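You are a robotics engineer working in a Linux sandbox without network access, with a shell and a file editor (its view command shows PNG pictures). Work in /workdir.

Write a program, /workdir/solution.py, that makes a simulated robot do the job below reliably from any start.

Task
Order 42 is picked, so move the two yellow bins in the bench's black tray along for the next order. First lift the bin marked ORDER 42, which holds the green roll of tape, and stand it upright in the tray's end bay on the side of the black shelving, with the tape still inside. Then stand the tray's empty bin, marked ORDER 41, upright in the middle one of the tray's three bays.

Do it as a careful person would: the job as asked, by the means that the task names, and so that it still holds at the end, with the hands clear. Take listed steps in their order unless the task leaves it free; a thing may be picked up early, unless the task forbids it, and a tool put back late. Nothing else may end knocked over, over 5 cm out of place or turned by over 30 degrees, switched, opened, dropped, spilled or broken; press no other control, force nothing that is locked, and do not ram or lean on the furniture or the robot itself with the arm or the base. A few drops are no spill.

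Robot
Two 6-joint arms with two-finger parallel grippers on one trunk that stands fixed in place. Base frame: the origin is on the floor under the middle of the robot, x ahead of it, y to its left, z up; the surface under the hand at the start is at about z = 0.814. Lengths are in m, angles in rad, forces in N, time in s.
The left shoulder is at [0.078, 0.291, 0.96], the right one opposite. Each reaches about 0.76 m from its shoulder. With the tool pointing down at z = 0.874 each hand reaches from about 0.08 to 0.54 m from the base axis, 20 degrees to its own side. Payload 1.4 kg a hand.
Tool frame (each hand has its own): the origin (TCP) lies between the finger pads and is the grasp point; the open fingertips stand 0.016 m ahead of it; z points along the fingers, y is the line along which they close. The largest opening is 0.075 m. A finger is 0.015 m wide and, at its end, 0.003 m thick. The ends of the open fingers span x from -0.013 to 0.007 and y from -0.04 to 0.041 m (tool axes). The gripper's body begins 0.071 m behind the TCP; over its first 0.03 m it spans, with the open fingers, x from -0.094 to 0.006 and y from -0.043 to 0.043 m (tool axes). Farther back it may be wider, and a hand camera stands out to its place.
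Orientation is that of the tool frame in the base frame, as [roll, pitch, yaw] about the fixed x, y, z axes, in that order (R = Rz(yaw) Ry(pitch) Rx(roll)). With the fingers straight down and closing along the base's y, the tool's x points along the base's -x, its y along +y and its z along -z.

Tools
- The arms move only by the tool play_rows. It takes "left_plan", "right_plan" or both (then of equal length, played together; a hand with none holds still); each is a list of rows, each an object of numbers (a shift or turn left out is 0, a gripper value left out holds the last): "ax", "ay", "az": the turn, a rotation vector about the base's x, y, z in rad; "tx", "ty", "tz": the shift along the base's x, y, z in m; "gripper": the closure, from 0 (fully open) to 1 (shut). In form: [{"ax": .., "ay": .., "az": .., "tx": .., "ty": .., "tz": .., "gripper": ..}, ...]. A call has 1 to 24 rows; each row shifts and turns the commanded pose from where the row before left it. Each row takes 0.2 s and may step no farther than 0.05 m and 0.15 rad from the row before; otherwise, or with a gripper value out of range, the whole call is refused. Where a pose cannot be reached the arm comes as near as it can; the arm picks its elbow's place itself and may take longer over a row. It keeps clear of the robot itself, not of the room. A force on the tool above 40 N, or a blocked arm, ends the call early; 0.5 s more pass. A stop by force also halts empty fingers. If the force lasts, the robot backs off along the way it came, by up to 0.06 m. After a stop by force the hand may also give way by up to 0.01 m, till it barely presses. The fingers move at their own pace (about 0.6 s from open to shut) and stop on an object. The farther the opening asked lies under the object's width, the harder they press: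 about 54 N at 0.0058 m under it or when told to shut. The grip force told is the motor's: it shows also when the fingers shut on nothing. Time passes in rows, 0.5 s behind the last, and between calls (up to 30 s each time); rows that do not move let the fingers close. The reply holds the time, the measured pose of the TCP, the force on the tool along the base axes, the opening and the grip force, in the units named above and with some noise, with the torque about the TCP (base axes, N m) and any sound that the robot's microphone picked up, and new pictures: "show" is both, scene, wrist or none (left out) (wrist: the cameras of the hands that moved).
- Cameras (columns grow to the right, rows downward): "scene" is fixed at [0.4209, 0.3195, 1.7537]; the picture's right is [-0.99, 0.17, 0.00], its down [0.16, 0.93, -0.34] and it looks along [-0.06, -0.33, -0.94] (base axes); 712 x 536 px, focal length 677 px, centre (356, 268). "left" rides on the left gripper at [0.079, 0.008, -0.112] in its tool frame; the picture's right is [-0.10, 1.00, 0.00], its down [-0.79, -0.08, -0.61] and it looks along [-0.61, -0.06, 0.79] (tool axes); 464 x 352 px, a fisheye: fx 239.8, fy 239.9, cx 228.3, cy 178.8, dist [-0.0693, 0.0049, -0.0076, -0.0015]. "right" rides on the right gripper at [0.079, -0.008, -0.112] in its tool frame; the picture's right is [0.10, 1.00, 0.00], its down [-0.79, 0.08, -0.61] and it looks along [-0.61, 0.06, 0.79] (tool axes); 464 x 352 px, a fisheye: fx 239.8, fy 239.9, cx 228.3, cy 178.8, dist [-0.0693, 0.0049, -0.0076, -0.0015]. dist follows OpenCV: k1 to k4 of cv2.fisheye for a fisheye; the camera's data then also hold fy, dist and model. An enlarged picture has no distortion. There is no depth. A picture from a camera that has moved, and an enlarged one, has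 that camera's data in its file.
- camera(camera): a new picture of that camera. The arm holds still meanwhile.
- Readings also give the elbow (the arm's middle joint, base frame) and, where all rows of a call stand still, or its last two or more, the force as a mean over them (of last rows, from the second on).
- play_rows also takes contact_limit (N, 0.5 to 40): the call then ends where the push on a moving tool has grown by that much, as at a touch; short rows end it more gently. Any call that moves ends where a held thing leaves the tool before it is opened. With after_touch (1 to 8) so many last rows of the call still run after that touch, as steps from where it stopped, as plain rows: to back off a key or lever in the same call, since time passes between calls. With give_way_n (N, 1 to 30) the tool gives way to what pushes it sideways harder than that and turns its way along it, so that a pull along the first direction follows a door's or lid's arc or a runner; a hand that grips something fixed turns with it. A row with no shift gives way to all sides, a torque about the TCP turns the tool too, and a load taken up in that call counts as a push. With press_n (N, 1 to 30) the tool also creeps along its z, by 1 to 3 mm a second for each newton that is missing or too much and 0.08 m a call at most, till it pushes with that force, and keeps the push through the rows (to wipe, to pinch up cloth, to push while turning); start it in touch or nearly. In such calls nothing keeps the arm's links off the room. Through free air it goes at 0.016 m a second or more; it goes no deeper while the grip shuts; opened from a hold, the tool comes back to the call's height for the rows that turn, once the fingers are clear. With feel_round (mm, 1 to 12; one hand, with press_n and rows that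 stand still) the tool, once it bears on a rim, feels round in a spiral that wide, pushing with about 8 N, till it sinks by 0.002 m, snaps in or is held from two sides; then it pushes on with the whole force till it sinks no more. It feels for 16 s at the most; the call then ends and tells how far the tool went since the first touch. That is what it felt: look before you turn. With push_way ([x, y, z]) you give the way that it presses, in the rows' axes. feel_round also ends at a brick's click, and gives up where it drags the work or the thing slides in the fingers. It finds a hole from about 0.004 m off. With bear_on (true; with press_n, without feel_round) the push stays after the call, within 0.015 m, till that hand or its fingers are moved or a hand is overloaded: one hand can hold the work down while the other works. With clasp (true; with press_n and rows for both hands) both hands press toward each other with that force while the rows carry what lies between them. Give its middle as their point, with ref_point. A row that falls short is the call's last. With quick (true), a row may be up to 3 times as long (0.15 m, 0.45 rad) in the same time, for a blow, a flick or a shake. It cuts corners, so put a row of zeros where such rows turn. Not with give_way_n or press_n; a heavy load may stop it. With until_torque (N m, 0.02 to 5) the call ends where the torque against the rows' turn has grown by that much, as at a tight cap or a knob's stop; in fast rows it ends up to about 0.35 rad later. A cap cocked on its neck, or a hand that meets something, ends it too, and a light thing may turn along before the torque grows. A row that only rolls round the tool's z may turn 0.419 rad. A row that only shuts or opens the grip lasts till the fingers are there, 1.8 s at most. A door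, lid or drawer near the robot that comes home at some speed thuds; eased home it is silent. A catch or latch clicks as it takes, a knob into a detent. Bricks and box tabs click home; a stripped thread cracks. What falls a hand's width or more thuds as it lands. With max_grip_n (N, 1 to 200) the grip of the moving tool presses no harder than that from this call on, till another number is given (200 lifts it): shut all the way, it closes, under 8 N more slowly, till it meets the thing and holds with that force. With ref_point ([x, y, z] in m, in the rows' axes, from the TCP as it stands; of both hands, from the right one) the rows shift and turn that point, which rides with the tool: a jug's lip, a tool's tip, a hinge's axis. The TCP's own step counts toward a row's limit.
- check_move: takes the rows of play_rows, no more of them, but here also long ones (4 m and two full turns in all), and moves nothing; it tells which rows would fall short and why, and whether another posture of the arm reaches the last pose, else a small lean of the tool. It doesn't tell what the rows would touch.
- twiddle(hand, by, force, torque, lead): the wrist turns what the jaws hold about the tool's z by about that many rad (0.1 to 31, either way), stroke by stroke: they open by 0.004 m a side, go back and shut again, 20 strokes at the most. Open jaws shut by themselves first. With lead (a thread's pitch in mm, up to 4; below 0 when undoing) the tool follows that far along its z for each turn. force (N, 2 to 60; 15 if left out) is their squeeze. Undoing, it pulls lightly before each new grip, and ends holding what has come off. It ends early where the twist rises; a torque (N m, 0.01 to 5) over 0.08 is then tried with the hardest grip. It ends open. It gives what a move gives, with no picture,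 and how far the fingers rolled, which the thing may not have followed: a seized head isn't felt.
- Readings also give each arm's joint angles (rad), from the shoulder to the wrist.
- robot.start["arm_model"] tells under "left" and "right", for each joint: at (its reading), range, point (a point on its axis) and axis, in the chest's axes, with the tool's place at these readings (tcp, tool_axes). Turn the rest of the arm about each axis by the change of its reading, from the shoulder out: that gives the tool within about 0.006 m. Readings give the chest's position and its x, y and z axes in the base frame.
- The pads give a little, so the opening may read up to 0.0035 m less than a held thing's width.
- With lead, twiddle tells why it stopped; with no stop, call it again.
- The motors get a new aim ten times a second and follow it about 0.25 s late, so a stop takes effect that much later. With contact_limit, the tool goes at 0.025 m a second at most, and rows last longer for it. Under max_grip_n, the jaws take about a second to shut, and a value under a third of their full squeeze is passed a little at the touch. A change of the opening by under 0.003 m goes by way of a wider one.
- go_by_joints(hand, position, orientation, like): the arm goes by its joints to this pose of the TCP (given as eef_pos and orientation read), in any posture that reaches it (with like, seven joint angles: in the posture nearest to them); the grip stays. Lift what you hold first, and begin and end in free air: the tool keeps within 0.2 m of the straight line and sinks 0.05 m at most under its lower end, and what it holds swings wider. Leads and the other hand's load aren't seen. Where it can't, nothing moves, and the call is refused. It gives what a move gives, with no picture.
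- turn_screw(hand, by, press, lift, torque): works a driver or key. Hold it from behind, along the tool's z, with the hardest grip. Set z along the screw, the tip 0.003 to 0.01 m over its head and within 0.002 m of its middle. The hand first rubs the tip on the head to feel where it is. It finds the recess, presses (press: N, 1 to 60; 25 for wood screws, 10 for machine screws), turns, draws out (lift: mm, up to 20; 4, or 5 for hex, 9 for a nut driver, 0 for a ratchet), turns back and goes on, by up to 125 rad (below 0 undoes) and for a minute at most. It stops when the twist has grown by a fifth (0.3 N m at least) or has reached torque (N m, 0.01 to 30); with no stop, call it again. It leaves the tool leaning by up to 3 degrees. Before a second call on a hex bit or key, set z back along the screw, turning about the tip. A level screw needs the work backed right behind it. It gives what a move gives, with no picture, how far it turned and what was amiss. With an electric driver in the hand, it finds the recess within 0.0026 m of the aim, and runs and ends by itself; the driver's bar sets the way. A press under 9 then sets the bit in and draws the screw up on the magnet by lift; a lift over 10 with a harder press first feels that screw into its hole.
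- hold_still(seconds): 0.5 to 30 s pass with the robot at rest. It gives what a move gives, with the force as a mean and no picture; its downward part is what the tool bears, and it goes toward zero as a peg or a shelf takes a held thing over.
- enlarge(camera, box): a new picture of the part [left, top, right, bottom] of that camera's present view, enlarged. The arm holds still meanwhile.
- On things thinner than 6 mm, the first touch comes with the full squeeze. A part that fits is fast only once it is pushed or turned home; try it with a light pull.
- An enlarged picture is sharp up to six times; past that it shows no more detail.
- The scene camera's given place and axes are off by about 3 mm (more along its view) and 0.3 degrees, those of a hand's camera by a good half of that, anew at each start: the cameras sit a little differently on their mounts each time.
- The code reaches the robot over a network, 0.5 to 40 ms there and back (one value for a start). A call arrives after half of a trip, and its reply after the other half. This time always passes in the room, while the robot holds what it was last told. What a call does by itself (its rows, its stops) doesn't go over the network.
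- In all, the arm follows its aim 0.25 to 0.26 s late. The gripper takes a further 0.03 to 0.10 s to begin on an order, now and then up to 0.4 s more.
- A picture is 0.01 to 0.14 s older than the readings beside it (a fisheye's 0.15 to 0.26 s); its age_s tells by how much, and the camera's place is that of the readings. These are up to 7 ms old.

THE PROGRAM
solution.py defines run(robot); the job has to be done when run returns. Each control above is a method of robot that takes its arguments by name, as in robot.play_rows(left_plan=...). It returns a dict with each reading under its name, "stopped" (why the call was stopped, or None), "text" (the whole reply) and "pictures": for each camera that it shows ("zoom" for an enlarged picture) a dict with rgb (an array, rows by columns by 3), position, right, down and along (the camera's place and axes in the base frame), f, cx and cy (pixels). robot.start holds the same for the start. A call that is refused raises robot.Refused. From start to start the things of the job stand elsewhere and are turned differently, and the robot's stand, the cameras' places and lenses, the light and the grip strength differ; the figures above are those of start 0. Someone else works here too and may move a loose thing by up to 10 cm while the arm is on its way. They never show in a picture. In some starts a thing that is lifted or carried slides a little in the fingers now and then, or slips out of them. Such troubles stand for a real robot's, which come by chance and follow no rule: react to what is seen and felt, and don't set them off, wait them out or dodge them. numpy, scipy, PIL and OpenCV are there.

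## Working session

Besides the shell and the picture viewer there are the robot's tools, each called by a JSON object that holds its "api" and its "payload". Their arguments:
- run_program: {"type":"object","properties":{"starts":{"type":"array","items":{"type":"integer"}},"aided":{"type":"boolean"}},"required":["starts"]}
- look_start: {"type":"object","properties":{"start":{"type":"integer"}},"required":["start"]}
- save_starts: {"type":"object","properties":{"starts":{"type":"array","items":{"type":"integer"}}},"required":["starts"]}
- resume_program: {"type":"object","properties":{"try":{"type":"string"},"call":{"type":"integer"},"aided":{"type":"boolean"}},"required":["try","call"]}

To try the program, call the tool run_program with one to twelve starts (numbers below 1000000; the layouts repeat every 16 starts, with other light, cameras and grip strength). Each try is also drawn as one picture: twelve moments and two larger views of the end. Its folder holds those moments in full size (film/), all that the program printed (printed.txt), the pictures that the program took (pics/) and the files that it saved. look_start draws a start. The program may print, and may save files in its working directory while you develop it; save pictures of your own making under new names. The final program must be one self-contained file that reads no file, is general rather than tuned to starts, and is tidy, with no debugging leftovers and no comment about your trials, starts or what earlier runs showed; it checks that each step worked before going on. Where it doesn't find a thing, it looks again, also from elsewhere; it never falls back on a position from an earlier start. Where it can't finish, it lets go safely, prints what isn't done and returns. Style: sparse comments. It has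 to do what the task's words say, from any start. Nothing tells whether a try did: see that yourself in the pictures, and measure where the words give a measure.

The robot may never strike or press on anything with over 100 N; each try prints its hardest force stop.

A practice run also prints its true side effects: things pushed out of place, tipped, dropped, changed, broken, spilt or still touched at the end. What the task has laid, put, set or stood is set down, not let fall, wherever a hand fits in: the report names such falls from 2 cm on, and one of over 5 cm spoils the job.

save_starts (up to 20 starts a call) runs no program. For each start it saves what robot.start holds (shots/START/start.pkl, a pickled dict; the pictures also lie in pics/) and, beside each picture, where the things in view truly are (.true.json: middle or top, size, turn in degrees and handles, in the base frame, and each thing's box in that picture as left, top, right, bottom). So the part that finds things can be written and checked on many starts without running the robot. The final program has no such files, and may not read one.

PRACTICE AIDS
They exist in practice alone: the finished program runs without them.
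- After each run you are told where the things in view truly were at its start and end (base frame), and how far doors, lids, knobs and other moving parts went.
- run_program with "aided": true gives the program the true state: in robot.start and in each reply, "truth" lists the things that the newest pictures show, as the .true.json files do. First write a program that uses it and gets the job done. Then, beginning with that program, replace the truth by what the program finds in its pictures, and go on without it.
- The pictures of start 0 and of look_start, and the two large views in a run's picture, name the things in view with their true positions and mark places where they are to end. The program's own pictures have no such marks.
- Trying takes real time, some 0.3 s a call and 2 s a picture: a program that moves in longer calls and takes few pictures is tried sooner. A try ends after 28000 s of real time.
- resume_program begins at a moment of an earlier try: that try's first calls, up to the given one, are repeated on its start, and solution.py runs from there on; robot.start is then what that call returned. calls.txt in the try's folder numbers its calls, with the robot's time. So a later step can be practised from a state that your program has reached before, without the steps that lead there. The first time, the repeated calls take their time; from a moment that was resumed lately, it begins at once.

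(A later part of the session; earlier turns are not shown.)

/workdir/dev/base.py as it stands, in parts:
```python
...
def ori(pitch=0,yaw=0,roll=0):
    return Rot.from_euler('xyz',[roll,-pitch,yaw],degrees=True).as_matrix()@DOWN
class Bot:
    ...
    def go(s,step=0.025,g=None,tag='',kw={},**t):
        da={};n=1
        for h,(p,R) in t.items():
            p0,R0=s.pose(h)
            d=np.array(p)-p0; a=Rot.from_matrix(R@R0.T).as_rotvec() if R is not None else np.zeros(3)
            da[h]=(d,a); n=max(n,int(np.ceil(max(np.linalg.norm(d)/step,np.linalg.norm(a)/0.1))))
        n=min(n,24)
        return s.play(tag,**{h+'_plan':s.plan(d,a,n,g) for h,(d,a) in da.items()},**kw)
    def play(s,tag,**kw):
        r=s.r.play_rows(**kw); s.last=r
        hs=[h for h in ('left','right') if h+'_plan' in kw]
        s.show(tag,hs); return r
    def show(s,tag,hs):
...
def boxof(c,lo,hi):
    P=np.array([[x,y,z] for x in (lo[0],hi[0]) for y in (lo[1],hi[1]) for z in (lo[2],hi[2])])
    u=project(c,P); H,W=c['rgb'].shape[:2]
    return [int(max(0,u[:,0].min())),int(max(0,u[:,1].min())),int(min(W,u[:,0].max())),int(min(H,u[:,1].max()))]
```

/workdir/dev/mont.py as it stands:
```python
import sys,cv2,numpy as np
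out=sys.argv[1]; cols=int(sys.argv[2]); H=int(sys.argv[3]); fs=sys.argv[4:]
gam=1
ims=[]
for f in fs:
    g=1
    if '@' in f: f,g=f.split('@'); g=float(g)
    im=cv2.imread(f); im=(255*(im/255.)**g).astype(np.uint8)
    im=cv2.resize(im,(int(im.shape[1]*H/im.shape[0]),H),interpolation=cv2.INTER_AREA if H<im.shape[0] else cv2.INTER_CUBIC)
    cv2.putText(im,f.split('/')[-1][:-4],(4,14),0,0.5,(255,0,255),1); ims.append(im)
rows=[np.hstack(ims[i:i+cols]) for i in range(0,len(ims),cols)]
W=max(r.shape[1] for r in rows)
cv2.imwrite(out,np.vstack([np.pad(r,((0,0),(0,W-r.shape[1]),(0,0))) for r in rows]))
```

{"api": "run_program", "payload": {"starts": [3], "aided": true}}

```text
start 3: the program ran to its end; ended at 44 s after 32 calls; force stops 0; side effects: none; picture: runs/005_start3/film.png
truly, at the start (base frame, m): parts bin middle [0.508, 0.016, 0.877], turned -89.0 degrees; right tray bay top [0.483, -0.156, 0.814], turned -90.0 degrees; parts bin middle [0.493, 0.189, 0.877], turned -88.0 degrees; middle tray bay top [0.483, 0.012, 0.814], turned -90.0 degrees; insulating tape middle [0.494, 0.016, 0.827], turned -90.0 degrees
truly, at the end (base frame, m): parts bin middle [0.485, -0.153, 0.877], turned -89.0 degrees; right tray bay top [0.483, -0.156, 0.814], turned -90.0 degrees; parts bin middle [0.479, 0.007, 0.877], turned -94.0 degrees; middle tray bay top [0.483, 0.012, 0.814], turned -90.0 degrees; insulating tape middle [0.472, -0.154, 0.827], turned -90.0 degrees
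truly, parts that move: tare key slides from 0 (shut) to 2 (open) mm: -0 at the start, -0 to -0 on the way, -0 at the end; clamp lever turns from 0 (shut) to 75 (open) degrees: 0 at the start, 0 to 0 on the way, 0 at the end
       t=21.2 right p=[ 0.4407 -0.2195  0.9785] rpy=[ -0.5 -24.3  -0.1] F=[0.3, -1.3, -1.5] T=[0.03, -0.08, 0.07] gap=0.0748 gf=0.0 stop=None
park     t=23.3 right p=[ 0.2733 -0.2484  1.0485] rpy=[  0.6 -26.2  -0.2] F=[3.0, 0.7, 3.3] T=[0.01, -0.05, 0.01] gap=0.0748 gf=0.0 stop=None
      truth parts bin [0.485, -0.153, 0.877] -89.0 0 [0.814, 0.941]
      truth parts bin [0.493, 0.189, 0.877] -88.0 0 [0.814, 0.941]
above    t=25.7 left p=[0.4466 0.2541 0.9831] rpy=[ -0.7 -24.6  -0.5] F=[-4.0, 1.9, -3.2] T=[-0.03, 0.06, -0.06] gap=0.0751 gf=0.1 stop=None
down     t=27.2 left p=[0.4865 0.252  0.9253] rpy=[ -0.1 -25.9  -0.1] F=[0.5, -0.1, 4.1] T=[0.0, 0.1, -0.01] gap=0.0751 gf=0.0 stop=None
shut     t=28.7 left p=[0.4894 0.2501 0.9248] rpy=[ -1.  -26.5   0.9] F=[2.65, -0.31, 2.51] T=[-0.25, 0.33, 0.07] gap=0.0114 gf=50.3 stop=None
      truth parts bin [0.485, -0.153, 0.877] -89.0 0 [0.814, 0.941]
      truth parts bin [0.49, 0.184, 0.878] -94.0 0 [0.814, 0.942]
lift     t=31.3 left p=[0.4798 0.2537 0.9463] rpy=[  0.8 -23.5  -0.2] F=[-3.16, 0.68, -5.27] T=[0.06, -0.09, 0.01] gap=0.0114 gf=49.4 stop=None
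      truth parts bin [0.485, -0.153, 0.877] -89.0 0 [0.814, 0.941]
      truth parts bin [0.477, 0.191, 0.896] -94.0 4 [0.822, 0.97]
carry    t=34.7 left p=[0.4746 0.0792 0.9556] rpy=[  1.3 -25.   -0.5] F=[-6.76, 4.31, -4.44] T=[0.04, -0.09, -0.04] gap=0.0118 gf=49.9 stop=None
      truth parts bin [0.485, -0.153, 0.877] -89.0 0 [0.814, 0.941]
      truth parts bin [0.474, 0.024, 0.891] -94.0 11 [0.812, 0.97]
lower    t=37.4 left p=[0.4801 0.0729 0.9298] rpy=[ -0.9 -26.6   0.6] F=[5.8, -2.37, 7.96] T=[-0.27, 0.35, -0.1] gap=0.0113 gf=49.8 stop=None
      truth parts bin [0.485, -0.153, 0.877] -89.0 0 [0.814, 0.941]
      truth parts bin [0.479, 0.007, 0.877] -94.0 0 [0.814, 0.941]
open     t=38.8 left p=[0.4778 0.0747 0.9242] rpy=[ -0.5 -26.    0.4] F=[2.08, -0.7, 3.04] T=[0.01, 0.06, 0.0] gap=0.0371 gf=0.2 stop=None
      truth parts bin [0.485, -0.153, 0.877] -89.0 0 [0.814, 0.941]
      truth parts bin [0.479, 0.007, 0.877] -94.0 0 [0.814, 0.941]
up       t=40.4 left p=[0.4473 0.0755 0.9805] rpy=[  0.9 -24.5  -0.5] F=[-0.2, 0.4, -2.9] T=[-0.04, -0.07, -0.07] gap=0.0751 gf=0.0 stop=None
park     t=43.5 left p=[0.2734 0.3298 1.0501] rpy=[ -0.3 -26.5   0.6] F=[1.4, -2.3, -0.8] T=[0.05, -0.06, 0.11] gap=0.0751 gf=0.1 stop=None
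      truth parts bin [0.485, -0.153, 0.877] -89.0 0 [0.814, 0.941]
      truth parts bin [0.479, 0.007, 0.877] -94.0 0 [0.814, 0.941]
```

```bash
cd /workdir; head -26 runs/005_start3/printed.txt | grep -v "0.493, 0.189"; P=runs/005_start3/pics; ls $P/*.png | xargs -n1 basename | tr '\n' ' '; python3 dev/mont.py m1.png 4 300 $P/003_right.png $P/004_right.png $P/005_right.png $P/007_right.png $P/009_right.png $P/011_right.png $P/008_scene.png $P/010_scene.png $(ls $P/*_left.png | tail -n +2) $(ls $P/*_scene.png | tail -n 5 | head -2)
```

```text
park     t=2.7 left p=[0.2691 0.3299 1.0406] rpy=[  0.3 -24.7   0.5] F=[1.0, -1.4, 0.8] T=[0.03, 0.02, 0.09] gap=0.0751 gf=0.1 stop=None
park     t=2.7 right p=[ 0.2689 -0.2499  1.0403] rpy=[ -0.4 -24.8   0.1] F=[1.8, 0.9, 4.1] T=[0.05, 0.08, -0.02] gap=0.0751 gf=0.1 stop=None
above    t=5.6 right p=[ 0.4669 -0.0498  0.9871] rpy=[  0.7 -25.2   0.1] F=[-8.5, -6.8, -4.8] T=[0.04, 0.01, 0.06] gap=0.0751 gf=0.1 stop=None
down     t=7.2 right p=[ 0.4948 -0.0439  0.924 ] rpy=[  0.4 -25.7  -0.5] F=[-0.4, 0.5, 1.8] T=[-0.03, 0.02, -0.04] gap=0.0751 gf=0.1 stop=None
shut     t=8.7 right p=[ 0.4941 -0.0458  0.921 ] rpy=[ -0.  -25.5  -0.4] F=[-3.55, -1.87, 0.55] T=[-0.02, -0.04, 0.0] gap=0.0113 gf=50.6 stop=None
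      truth parts bin [0.507, 0.02, 0.877] -89.0 0 [0.814, 0.941]
lift     t=11.3 right p=[ 0.4884 -0.0507  0.9472] rpy=[ -1.8 -23.1   0.6] F=[-8.24, -4.87, -5.63] T=[-0.12, 0.0, -0.01] gap=0.0113 gf=49.3 stop=None
      truth parts bin [0.499, 0.013, 0.9] -89.0 3 [0.829, 0.971]
carry    t=14.6 right p=[ 0.4636 -0.2213  0.9432] rpy=[ -2.3 -22.1   0.3] F=[6.56, 1.93, -0.86] T=[-0.21, 0.06, -0.05] gap=0.0113 gf=49.7 stop=None
      truth parts bin [0.476, -0.158, 0.897] -89.0 3 [0.826, 0.969]
lower    t=17.4 right p=[ 0.4705 -0.2179  0.9192] rpy=[ -0.6 -25.4   0. ] F=[4.51, 1.27, 6.68] T=[-0.04, 0.1, 0.01] gap=0.0113 gf=50.0 stop=None
      truth parts bin [0.485, -0.153, 0.877] -89.0 0 [0.814, 0.941]
open     t=19.6 right p=[ 0.4704 -0.2175  0.9196] rpy=[ -0.6 -25.4   0.1] F=[-0.04, 0.17, -0.24] T=[0.04, 0.0, 0.02] gap=0.038 gf=0.1 stop=None
      truth parts bin [0.485, -0.153, 0.877] -89.0 0 [0.814, 0.941]
up       t=21.2 right p=[ 0.4407 -0.2195  0.9785] rpy=[ -0.5 -24.3  -0.1] F=[0.3, -1.3, -1.5] T=[0.03, -0.08, 0.07] gap=0.0748 gf=0.0 stop=None
park     t=23.3 right p=[ 0.2733 -0.2484  1.0485] rpy=[  0.6 -26.2  -0.2] F=[3.0, 0.7, 3.3] T=[0.01, -0.05, 0.01] gap=0.0748 gf=0.0 stop=None
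      truth parts bin [0.485, -0.153, 0.877] -89.0 0 [0.814, 0.941]
above    t=25.7 left p=[0.4466 0.2541 0.9831] rpy=[ -0.7 -24.6  -0.5] F=[-4.0, 1.9, -3.2] T=[-0.03, 0.06, -0.06] gap=0.0751 gf=0.1 stop=None
down     t=27.2 left p=[0.4865 0.252  0.9253] rpy=[ -0.1 -25.9  -0.1] F=[0.5, -0.1, 4.1] T=[0.0, 0.1, -0.01] gap=0.0751 gf=0.0 stop=None
shut     t=28.7 left p=[0.4894 0.2501 0.9248] rpy=[ -1.  -26.5   0.9] F=[2.65, -0.31, 2.51] T=[-0.25, 0.33, 0.07] gap=0.0114 gf=50.3 stop=None
000_left.png 000_right.png 000_scene.png 002_scene.png 003_right.png 003_scene.png 004_right.png 005_right.png 006_scene.png 007_right.png 008_scene.png 009_right.png 010_scene.png 011_right.png 012_scene.png 014_scene.png 017_scene.png 018_left.png 018_scene.png 019_left.png 020_left.png 021_scene.png 022_left.png 023_scene.png 024_left.png 025_scene.png 026_left.png 027_scene.png 029_scene.png 032_scene.png 
```

View /workdir/m1.png

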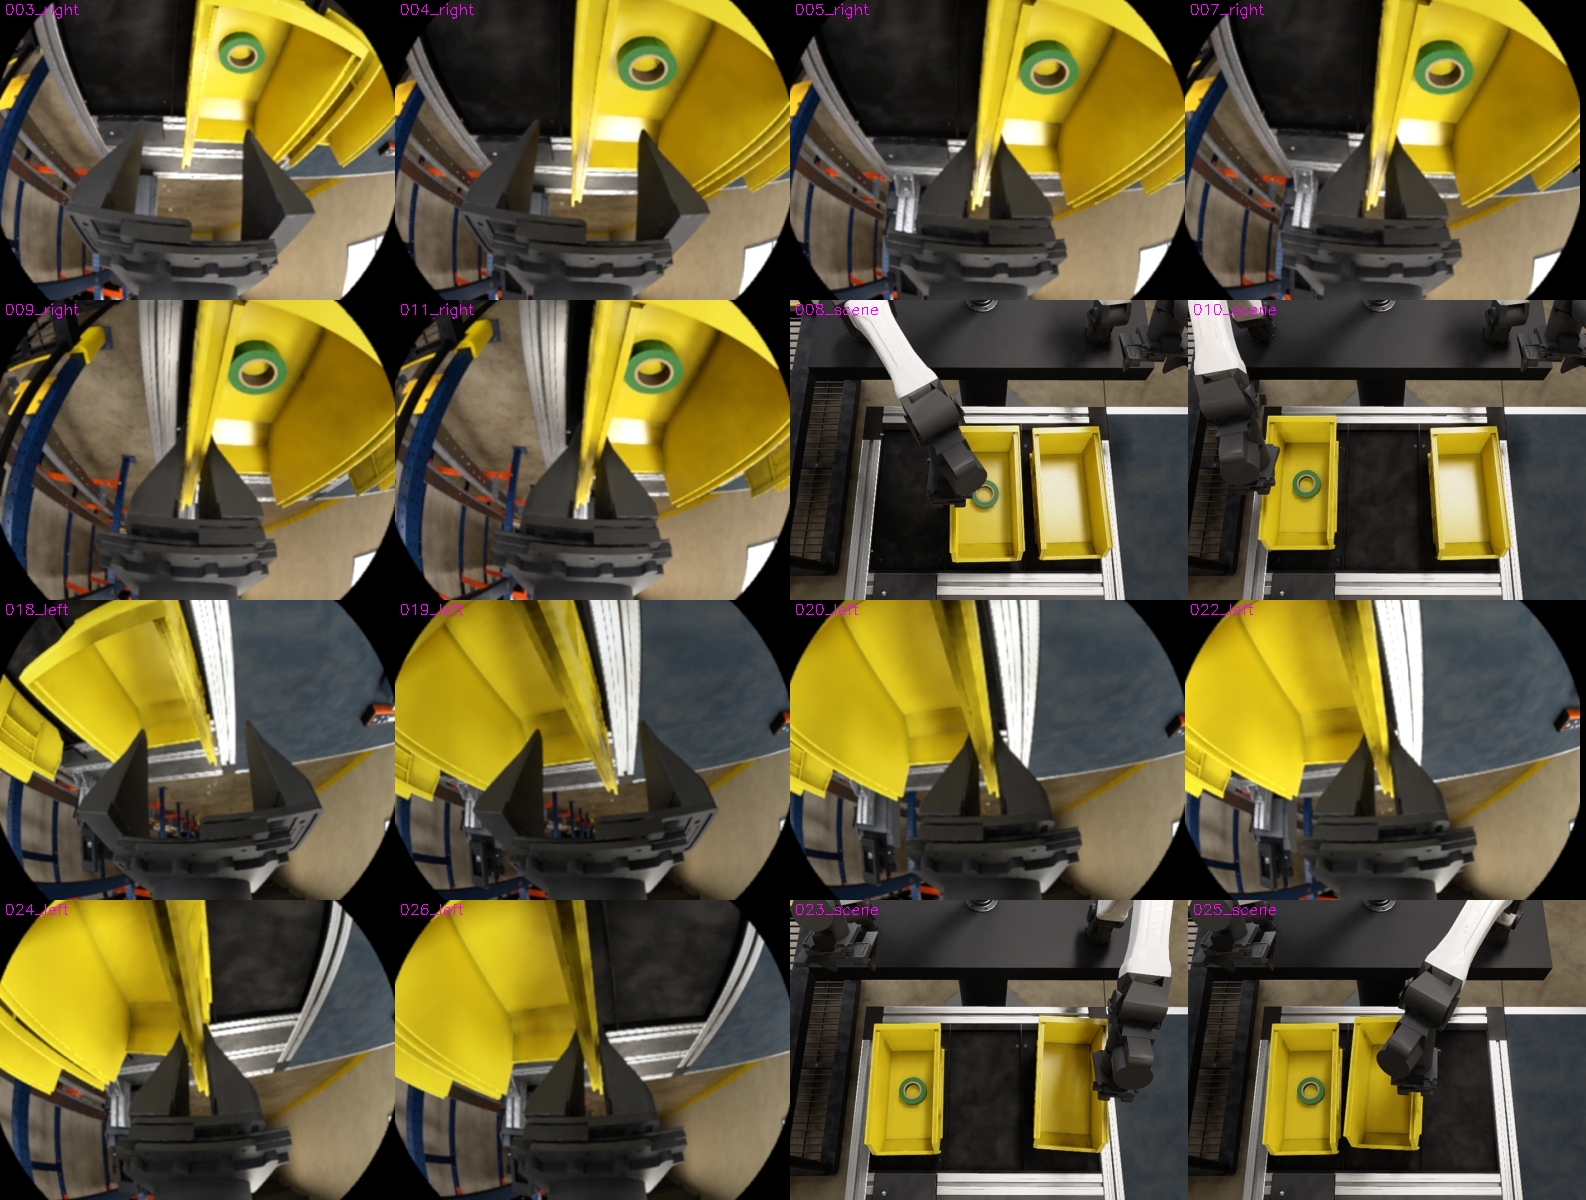

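```bash
cd /workdir; cat dev/base.py > solution.py; cat >> solution.py <<'EOF'
def run(robot):
    b=Bot(robot); T=robot.start['truth']; D={'start':robot.start}
    bay=np.array([t for t in T if t['name']=='right tray bay'][0]['top'])
    bins=sorted([np.array(t['centre']) for t in T if t['name']=='parts bin'],key=lambda c:c[1])
    park=dict(left=((0.22,0.33,1.04),ori(25)),right=((0.22,-0.25,1.04),ori(25)))
    b.go(**park,tag='park'); D['park_state']=b.last
    r=robot.camera(camera='scene'); c=r['pictures']['scene']; D['park']=r
    for k,p in enumerate(bins):
        D[f'zoom{k}']=robot.enlarge(camera='scene',box=boxof(c,p-[.145,.08,.065],p+[.145,.08,.065]))
    for k,(h,sg) in enumerate((('right',-1),('left',1))):
        p=bins[k]
        R=ori(25)
        g=np.array([min(p[0]-0.012,0.51),p[1]+sg*0.064,0.919])
        b.go(**{h:(g+[-0.06,0,0.075],R)},tag='above',kw=dict(show='both')); D[f'above{k}']=b.last
        b.go(**{h:(g,R)},tag='down',step=0.015,kw=dict(show='both')); D[f'down{k}']=b.last
        b.go(**{h:(g+[-0.06,0,0.08],R)},tag='above')
        b.go(**{h:park[h]},tag='park')
    pickle.dump(D,open('data.pkl','wb'))
EOF
sed -i 's/^        s.show(tag,hs); return r/        if r["stopped"] or "reach" in r["text"]: s.show(tag,hs)\n        return r/' solution.py
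```

```text
(no output)
```

{"api": "run_program", "payload": {"starts": [0,1,2,3,4,5,6,7], "aided": true}}

```text
start 0: the program ran to its end; ended at 19 s after 12 calls; force stops 0; side effects: none; picture: runs/006_start0/film.png
truly, at the start (base frame, m): parts bin middle [0.45, 0.066, 0.877], turned -89.0 degrees; right tray bay top [0.433, -0.106, 0.814], turned -90.0 degrees; parts bin middle [0.452, 0.233, 0.877], turned -90.0 degrees; middle tray bay top [0.433, 0.062, 0.814], turned -90.0 degrees; insulating tape middle [0.436, 0.066, 0.827], turned -90.0 degrees
truly, at the end (base frame, m): parts bin middle [0.45, 0.066, 0.877], turned -89.0 degrees; right tray bay top [0.433, -0.106, 0.814], turned -90.0 degrees; parts bin middle [0.452, 0.233, 0.877], turned -90.0 degrees; middle tray bay top [0.433, 0.062, 0.814], turned -90.0 degrees; insulating tape middle [0.436, 0.066, 0.827], turned -90.0 degrees

start 1: the program ran to its end; ended at 21 s after 12 calls; force stops 0; side effects: none; picture: runs/006_start1/film.png
truly, at the start (base frame, m): parts bin middle [0.525, 0.016, 0.877], turned -89.0 degrees; right tray bay top [0.483, -0.156, 0.814], turned -90.0 degrees; parts bin middle [0.526, 0.183, 0.877], turned -90.0 degrees; middle tray bay top [0.483, 0.012, 0.814], turned -90.0 degrees; insulating tape middle [0.511, 0.016, 0.827], turned -90.0 degrees
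truly, at the end (base frame, m): parts bin middle [0.525, 0.016, 0.877], turned -89.0 degrees; right tray bay top [0.483, -0.156, 0.814], turned -90.0 degrees; parts bin middle [0.526, 0.183, 0.877], turned -90.0 degrees; middle tray bay top [0.483, 0.012, 0.814], turned -90.0 degrees; parts bin middle [0.17, -0.683, 1.061], turned -179.0 degrees
truly, parts that move: clamp lever turns from 0 (shut) to 75 (open) degrees: 0 at the start, 0 to 0 on the way, 0 at the end; tablet holder slides from 0 (shut) to 60 (open) mm: -0 at the start, -0 to -0 on the way, -0 at the end

start 2: the program ran to its end; ended at 17 s after 12 calls; force stops 0; side effects: none; picture: runs/006_start2/film.png
truly, at the start (base frame, m): parts bin middle [0.398, 0.066, 0.877], turned -89.0 degrees; right tray bay top [0.433, -0.106, 0.814], turned -90.0 degrees; parts bin middle [0.399, 0.233, 0.877], turned -90.0 degrees; middle tray bay top [0.433, 0.063, 0.814], turned -90.0 degrees; insulating tape middle [0.385, 0.066, 0.827], turned -90.0 degrees
truly, at the end (base frame, m): parts bin middle [0.398, 0.066, 0.877], turned -89.0 degrees; right tray bay top [0.433, -0.106, 0.814], turned -90.0 degrees; parts bin middle [0.399, 0.233, 0.877], turned -90.0 degrees; middle tray bay top [0.433, 0.063, 0.814], turned -90.0 degrees; insulating tape middle [0.385, 0.066, 0.827], turned -90.0 degrees

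start 3: the program ran to its end; ended at 20 s after 12 calls; force stops 0; side effects: none; picture: runs/006_start3/film.png
truly, at the start (base frame, m): parts bin middle [0.508, 0.016, 0.877], turned -89.0 degrees; right tray bay top [0.483, -0.156, 0.814], turned -90.0 degrees; parts bin middle [0.493, 0.189, 0.877], turned -88.0 degrees; middle tray bay top [0.483, 0.012, 0.814], turned -90.0 degrees; insulating tape middle [0.494, 0.016, 0.827], turned -90.0 degrees
truly, at the end (base frame, m): parts bin middle [0.508, 0.016, 0.877], turned -89.0 degrees; right tray bay top [0.483, -0.156, 0.814], turned -90.0 degrees; parts bin middle [0.493, 0.189, 0.877], turned -88.0 degrees; middle tray bay top [0.483, 0.012, 0.814], turned -90.0 degrees; insulating tape middle [0.494, 0.016, 0.827], turned -90.0 degrees
truly, parts that move: tare key slides from 0 (shut) to 2 (open) mm: -0 at the start, -0 to -0 on the way, -0 at the end

start 4: the program ran to its end; ended at 21 s after 12 calls; force stops 0; side effects: none; picture: runs/006_start4/film.png
truly, at the start (base frame, m): parts bin middle [0.487, 0.066, 0.877], turned -89.0 degrees; right tray bay top [0.483, -0.106, 0.814], turned -90.0 degrees; parts bin middle [0.489, 0.233, 0.877], turned -90.0 degrees; middle tray bay top [0.483, 0.062, 0.814], turned -90.0 degrees; insulating tape middle [0.473, 0.066, 0.827], turned -90.0 degrees
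truly, at the end (base frame, m): parts bin middle [0.487, 0.066, 0.877], turned -89.0 degrees; right tray bay top [0.483, -0.106, 0.814], turned -90.0 degrees; parts bin middle [0.489, 0.233, 0.877], turned -90.0 degrees; middle tray bay top [0.483, 0.062, 0.814], turned -90.0 degrees; parts bin middle [0.17, -0.633, 1.061], turned -179.0 degrees; insulating tape middle [0.473, 0.066, 0.827], turned -90.0 degrees

start 5: the program ran to its end; ended at 21 s after 12 calls; force stops 0; side effects: none; picture: runs/006_start5/film.png
truly, at the start (base frame, m): parts bin middle [0.56, -0.034, 0.877], turned -89.0 degrees; right tray bay top [0.533, -0.206, 0.814], turned -90.0 degrees; parts bin middle [0.562, 0.133, 0.877], turned -90.0 degrees; middle tray bay top [0.533, -0.038, 0.814], turned -90.0 degrees; insulating tape middle [0.547, -0.034, 0.827], turned -90.0 degrees
truly, at the end (base frame, m): parts bin middle [0.56, -0.034, 0.877], turned -89.0 degrees; right tray bay top [0.533, -0.206, 0.814], turned -90.0 degrees; parts bin middle [0.562, 0.133, 0.877], turned -90.0 degrees; middle tray bay top [0.533, -0.038, 0.814], turned -90.0 degrees; insulating tape middle [0.547, -0.034, 0.827], turned -90.0 degrees
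truly, parts that move: tare key slides from 0 (shut) to 2 (open) mm: -0 at the start, -0 to -0 on the way, -0 at the end

start 6: the program ran to its end; ended at 21 s after 12 calls; force stops 0; side effects: none; picture: runs/006_start6/film.png
truly, at the start (base frame, m): parts bin middle [0.526, 0.066, 0.877], turned -89.0 degrees; right tray bay top [0.483, -0.106, 0.814], turned -90.0 degrees; parts bin middle [0.527, 0.233, 0.877], turned -90.0 degrees; middle tray bay top [0.483, 0.062, 0.814], turned -90.0 degrees; insulating tape middle [0.512, 0.066, 0.827], turned -90.0 degrees
truly, at the end (base frame, m): parts bin middle [0.526, 0.066, 0.877], turned -89.0 degrees; right tray bay top [0.483, -0.106, 0.814], turned -90.0 degrees; parts bin middle [0.527, 0.233, 0.877], turned -90.0 degrees; middle tray bay top [0.483, 0.062, 0.814], turned -90.0 degrees; parts bin middle [0.17, -0.633, 1.061], turned -179.0 degrees
truly, parts that move: clamp lever turns from 0 (shut) to 75 (open) degrees: 0 at the start, 0 to 0 on the way, 0 at the end; tablet holder slides from 0 (shut) to 60 (open) mm: -0 at the start, -0 to -0 on the way, -0 at the end

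start 7: the program ran to its end; ended at 20 s after 12 calls; force stops 0; side effects: none; picture: runs/006_start7/film.png
truly, at the start (base frame, m): parts bin middle [0.508, -0.034, 0.877], turned -89.0 degrees; right tray bay top [0.483, -0.206, 0.814], turned -90.0 degrees; parts bin middle [0.511, 0.133, 0.877], turned -90.0 degrees; middle tray bay top [0.483, -0.038, 0.814], turned -90.0 degrees; insulating tape middle [0.495, -0.034, 0.827], turned -90.0 degrees
truly, at the end (base frame, m): parts bin middle [0.508, -0.034, 0.877], turned -89.0 degrees; right tray bay top [0.483, -0.206, 0.814], turned -90.0 degrees; parts bin middle [0.511, 0.133, 0.877], turned -90.0 degrees; middle tray bay top [0.483, -0.038, 0.814], turned -90.0 degrees; insulating tape middle [0.495, -0.034, 0.827], turned -90.0 degrees
truly, parts that move: tare key slides from 0 (shut) to 2 (open) mm: -0 at the start, -0 to -0 on the way, -0 at the end; clamp lever turns from 0 (shut) to 75 (open) degrees: 0 at the start, 0 to 0 on the way, 0 at the end
```

{"api": "run_program", "payload": {"starts": [8,9,10,11,12,13,14,15], "aided": true}}

```text
start 8: the program ran to its end; ended at 21 s after 12 calls; force stops 0; side effects: none; picture: runs/007_start8/film.png
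truly, at the start (base frame, m): parts bin middle [0.505, 0.016, 0.877], turned -89.0 degrees; right tray bay top [0.533, -0.156, 0.814], turned -90.0 degrees; parts bin middle [0.507, 0.183, 0.877], turned -90.0 degrees; middle tray bay top [0.533, 0.013, 0.814], turned -90.0 degrees; insulating tape middle [0.492, 0.016, 0.827], turned -90.0 degrees
truly, at the end (base frame, m): parts bin middle [0.505, 0.016, 0.877], turned -89.0 degrees; right tray bay top [0.533, -0.156, 0.814], turned -90.0 degrees; parts bin middle [0.575, 0.181, 0.877], turned -90.0 degrees; middle tray bay top [0.533, 0.013, 0.814], turned -90.0 degrees; parts bin middle [0.22, -0.683, 1.061], turned -179.0 degrees; insulating tape middle [0.492, 0.016, 0.827], turned -90.0 degrees
truly, parts that move: tare key slides from 0 (shut) to 2 (open) mm: -0 at the start, -0 to -0 on the way, -0 at the end

start 9: the program ran to its end; ended at 20 s after 12 calls; force stops 0; side effects: none; picture: runs/007_start9/film.png
truly, at the start (base frame, m): parts bin middle [0.497, 0.016, 0.877], turned -89.0 degrees; right tray bay top [0.533, -0.156, 0.814], turned -90.0 degrees; parts bin middle [0.498, 0.183, 0.877], turned -90.0 degrees; middle tray bay top [0.533, 0.013, 0.814], turned -90.0 degrees; insulating tape middle [0.484, 0.016, 0.827], turned -90.0 degrees
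truly, at the end (base frame, m): parts bin middle [0.497, 0.016, 0.877], turned -89.0 degrees; right tray bay top [0.533, -0.156, 0.814], turned -90.0 degrees; parts bin middle [0.55, 0.169, 0.877], turned -90.0 degrees; middle tray bay top [0.533, 0.013, 0.814], turned -90.0 degrees; parts bin middle [0.22, -0.683, 1.061], turned -179.0 degrees; insulating tape middle [0.484, 0.016, 0.827], turned -90.0 degrees; tare key middle [0.372, 0.7, 0.869], slid to -0.0 (shut 0.0, open 0.002)
truly, parts that move: tare key slides from 0 (shut) to 2 (open) mm: -0 at the start, -0 to -0 on the way, -0 at the end

start 10: the program ran to its end; ended at 19 s after 12 calls; force stops 0; side effects: none; picture: runs/007_start10/film.png
truly, at the start (base frame, m): parts bin middle [0.465, 0.066, 0.877], turned -89.0 degrees; right tray bay top [0.433, -0.106, 0.814], turned -90.0 degrees; parts bin middle [0.467, 0.233, 0.877], turned -90.0 degrees; middle tray bay top [0.433, 0.062, 0.814], turned -90.0 degrees; insulating tape middle [0.451, 0.066, 0.827], turned -90.0 degrees
truly, at the end (base frame, m): parts bin middle [0.465, 0.066, 0.877], turned -89.0 degrees; right tray bay top [0.433, -0.106, 0.814], turned -90.0 degrees; parts bin middle [0.467, 0.233, 0.877], turned -90.0 degrees; middle tray bay top [0.433, 0.062, 0.814], turned -90.0 degrees; insulating tape middle [0.451, 0.066, 0.827], turned -90.0 degrees
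truly, parts that move: clamp lever turns from 0 (shut) to 75 (open) degrees: 0 at the start, 0 to 0 on the way, 0 at the end; tablet holder slides from 0 (shut) to 60 (open) mm: -0 at the start, -0 to -0 on the way, -0 at the end

start 11: the program ran to its end; ended at 20 s after 12 calls; force stops 0; side effects: none; picture: runs/007_start11/film.png
truly, at the start (base frame, m): parts bin middle [0.536, 0.066, 0.877], turned -89.0 degrees; right tray bay top [0.533, -0.106, 0.814], turned -90.0 degrees; parts bin middle [0.537, 0.233, 0.877], turned -90.0 degrees; middle tray bay top [0.533, 0.063, 0.814], turned -90.0 degrees; insulating tape middle [0.523, 0.066, 0.827], turned -90.0 degrees
truly, at the end (base frame, m): parts bin middle [0.536, 0.066, 0.877], turned -89.0 degrees; right tray bay top [0.533, -0.106, 0.814], turned -90.0 degrees; parts bin middle [0.567, 0.24, 0.877], turned -90.0 degrees; middle tray bay top [0.533, 0.063, 0.814], turned -90.0 degrees; parts bin middle [0.22, -0.633, 1.061], turned -179.0 degrees

start 12: the program ran to its end; ended at 21 s after 12 calls; force stops 0; side effects: none; picture: runs/007_start12/film.png
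truly, at the start (base frame, m): parts bin middle [0.512, -0.034, 0.877], turned -89.0 degrees; right tray bay top [0.483, -0.206, 0.814], turned -90.0 degrees; parts bin middle [0.514, 0.133, 0.877], turned -90.0 degrees; middle tray bay top [0.483, -0.038, 0.814], turned -90.0 degrees; insulating tape middle [0.499, -0.034, 0.827], turned -90.0 degrees
truly, at the end (base frame, m): parts bin middle [0.512, -0.034, 0.877], turned -89.0 degrees; right tray bay top [0.483, -0.206, 0.814], turned -90.0 degrees; parts bin middle [0.451, 0.12, 0.877], turned -89.0 degrees; middle tray bay top [0.483, -0.038, 0.814], turned -90.0 degrees; insulating tape middle [0.499, -0.034, 0.827], turned -90.0 degrees
truly, parts that move: clamp lever turns from 0 (shut) to 75 (open) degrees: 0 at the start, 0 to 0 on the way, 0 at the end

start 13: the program ran to its end; ended at 20 s after 12 calls; force stops 0; side effects: none; picture: runs/007_start13/film.png
truly, at the start (base frame, m): parts bin middle [0.573, 0.066, 0.877], turned -89.0 degrees; right tray bay top [0.533, -0.106, 0.814], turned -90.0 degrees; parts bin middle [0.574, 0.233, 0.877], turned -90.0 degrees; middle tray bay top [0.533, 0.062, 0.814], turned -90.0 degrees; insulating tape middle [0.559, 0.066, 0.827], turned -90.0 degrees
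truly, at the end (base frame, m): parts bin middle [0.573, 0.066, 0.877], turned -89.0 degrees; right tray bay top [0.533, -0.106, 0.814], turned -90.0 degrees; parts bin middle [0.574, 0.233, 0.877], turned -90.0 degrees; middle tray bay top [0.533, 0.062, 0.814], turned -90.0 degrees; parts bin middle [0.22, -0.633, 1.061], turned -179.0 degrees

start 14: the program ran to its end; ended at 19 s after 12 calls; force stops 0; side effects: none; picture: runs/007_start14/film.png
truly, at the start (base frame, m): parts bin middle [0.454, 0.016, 0.877], turned -89.0 degrees; right tray bay top [0.433, -0.156, 0.814], turned -90.0 degrees; parts bin middle [0.455, 0.183, 0.877], turned -90.0 degrees; insulating tape middle [0.44, 0.016, 0.827], turned -90.0 degrees
truly, at the end (base frame, m): parts bin middle [0.454, 0.016, 0.877], turned -89.0 degrees; right tray bay top [0.433, -0.156, 0.814], turned -90.0 degrees; parts bin middle [0.426, 0.189, 0.877], turned -89.0 degrees; middle tray bay top [0.433, 0.012, 0.814], turned -90.0 degrees; insulating tape middle [0.44, 0.016, 0.827], turned -90.0 degrees
truly, parts that move: clamp lever turns from 0 (shut) to 75 (open) degrees: 0 at the start, 0 to 0 on the way, 0 at the end

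start 15: the program ran to its end; ended at 21 s after 12 calls; force stops 0; side effects: none; picture: runs/007_start15/film.png
truly, at the start (base frame, m): parts bin middle [0.529, -0.034, 0.877], turned -89.0 degrees; right tray bay top [0.483, -0.206, 0.814], turned -90.0 degrees; parts bin middle [0.531, 0.133, 0.877], turned -90.0 degrees; middle tray bay top [0.483, -0.038, 0.814], turned -90.0 degrees; insulating tape middle [0.516, -0.034, 0.827], turned -90.0 degrees
truly, at the end (base frame, m): parts bin middle [0.529, -0.034, 0.877], turned -89.0 degrees; right tray bay top [0.483, -0.206, 0.814], turned -90.0 degrees; parts bin middle [0.531, 0.133, 0.877], turned -90.0 degrees; middle tray bay top [0.483, -0.038, 0.814], turned -90.0 degrees; insulating tape middle [0.516, -0.034, 0.827], turned -90.0 degrees
truly, parts that move: clamp lever turns from 0 (shut) to 75 (open) degrees: 0 at the start, 0 to 0 on the way, 0 at the end; tablet holder slides from 0 (shut) to 60 (open) mm: -0 at the start, -0 to -0 on the way, -0 at the end
```

```bash
cd /workdir; cat > dev/data.py <<'EOF'
import pickle,glob,numpy as np,cv2
from scipy.spatial.transform import Rotation as Rot
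def load(i):
    return pickle.load(open(f'runs/{"006" if i<8 else "007"}_start{i}/data.pkl','rb'))
def tbins(r):
    return sorted([t for t in r['truth'] if t['name']=='parts bin' and t['centre'][2]<1.0],key=lambda t:t['centre'][1])
def tbay(r):
    return np.array([t for t in r['truth'] if t['name']=='right tray bay'][0]['top'])
def project(c,P):
    d=np.asarray(P)-c['position']; z=d@c['along']
    return np.stack([c['cx']+c['f']*(d@c['right'])/z,c['cy']+c['f']*(d@c['down'])/z],-1)
def ray(c,u,v):
    return c['along']+c['right']*(u-c['cx'])/c['f']+c['down']*(v-c['cy'])/c['f']
def rectify(c,o,yaw,z,xr,yr,res):
    xs=np.arange(xr[0],xr[1],res); ys=np.arange(yr[1],yr[0],-res)
    X,Y=np.meshgrid(xs,ys); R=Rot.from_euler('z',yaw,degrees=True).as_matrix()
    P=np.stack([X,Y,np.full_like(X,z)],-1)@R.T+o
    u=project(c,P).astype(np.float32)
    return cv2.remap(c['rgb'],u[...,0]-0.5,u[...,1]-0.5,cv2.INTER_CUBIC)[:,:,::-1].copy()
def grid(im,xr,yr,res,step):
    for x in np.arange(np.ceil(xr[0]/step)*step,xr[1],step):
        u=int(round((x-xr[0])/res)); cv2.line(im,(u,0),(u,8),(255,0,255),1); cv2.putText(im,f'{x*1000:.0f}',(u-10,20),0,0.35,(255,0,255),1)
    for y in np.arange(np.ceil(yr[0]/step)*step,yr[1],step):
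        v=int(round((yr[1]-y)/res)); cv2.line(im,(0,v),(8,v),(255,0,255),1); cv2.putText(im,f'{y*1000:.0f}',(10,v+4),0,0.35,(255,0,255),1)
    return im
EOF
ls runs/006_start0; python3 - <<'EOF'
import sys; sys.path.insert(0,'dev')
from data import *
ims=[]
for i,k in ((3,0),(2,0),(0,0),(9,1)):
    D=load(i); c=D[f'zoom{k}']['pictures']['zoom']; t=tbins(D['start'])[k]
    o=np.array(t['centre']); o[2]=0.814
    print(i,(c['position']-o).round(3))
    xr,yr=(-.16,.16),(-.1,.1)
    ims.append(grid(rectify(c,o,t['yaw']+90,0.127,xr,yr,0.0004),xr,yr,0.0004,0.02))
cv2.imwrite('m.png',np.vstack([np.hstack(ims[:2]),np.hstack(ims[2:])]))
EOF
```

```text
calls.txt
data.pkl
film
film.png
pics
printed.txt
solution.py
3 [0.195 0.002 0.943]
2 [-0.281 -0.241  0.898]
0 [-0.029  0.254  0.94 ]
9 [ 0.087 -0.436  0.944]
```

View /workdir/m.png

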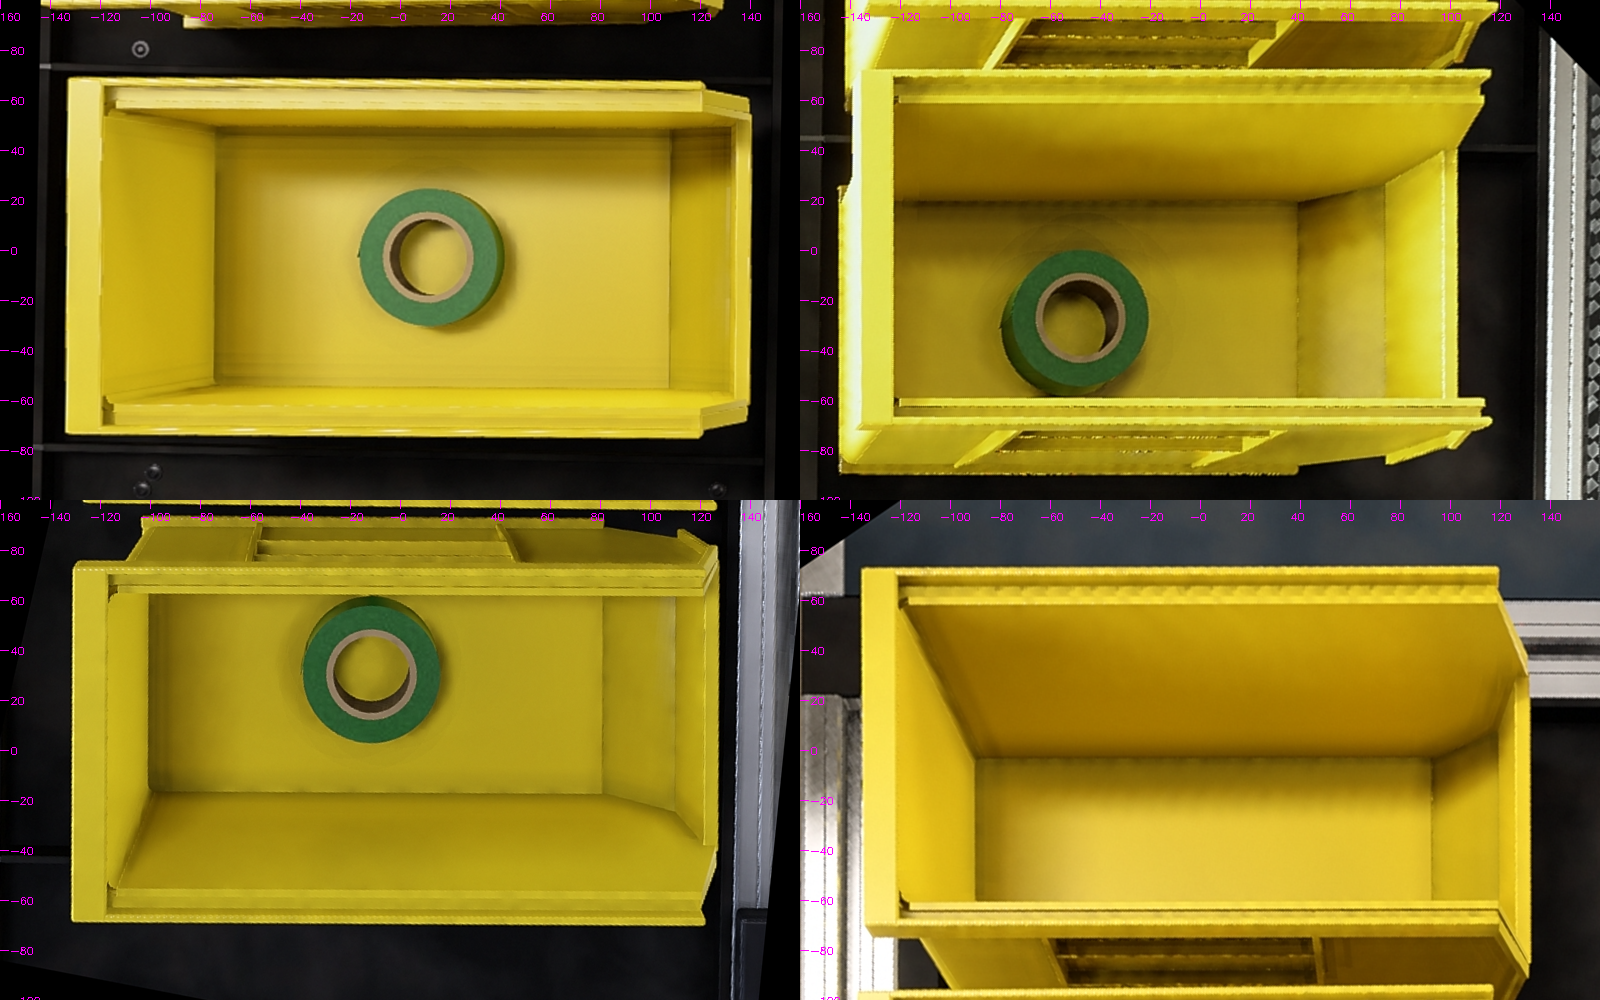

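```bash
cd /workdir; python3 - <<'EOF'
import sys; sys.path.insert(0,'dev')
from data import *
ims=[]
for i in (3,2,0,9):
    D=load(i); c=D['park']['pictures']['scene']
    o=tbay(D['start'])+[0,0.1685,0]
    print(i,(c['position']-o).round(3))
    xr,yr=(-.28,.28),(-.33,.33)
    im=rectify(c,o,0,0.02,xr,yr,0.001); im=(255*(im/255.)**0.6).astype(np.uint8)
    ims.append(grid(im,xr,yr,0.001,0.04))
cv2.imwrite('m.png',np.vstack([np.hstack(ims[:2]),np.hstack(ims[2:])]))
EOF
```

```text
3 [0.22  0.005 0.943]
2 [-0.316 -0.238  0.898]
0 [-0.012  0.257  0.94 ]
9 [ 0.052 -0.266  0.944]
```

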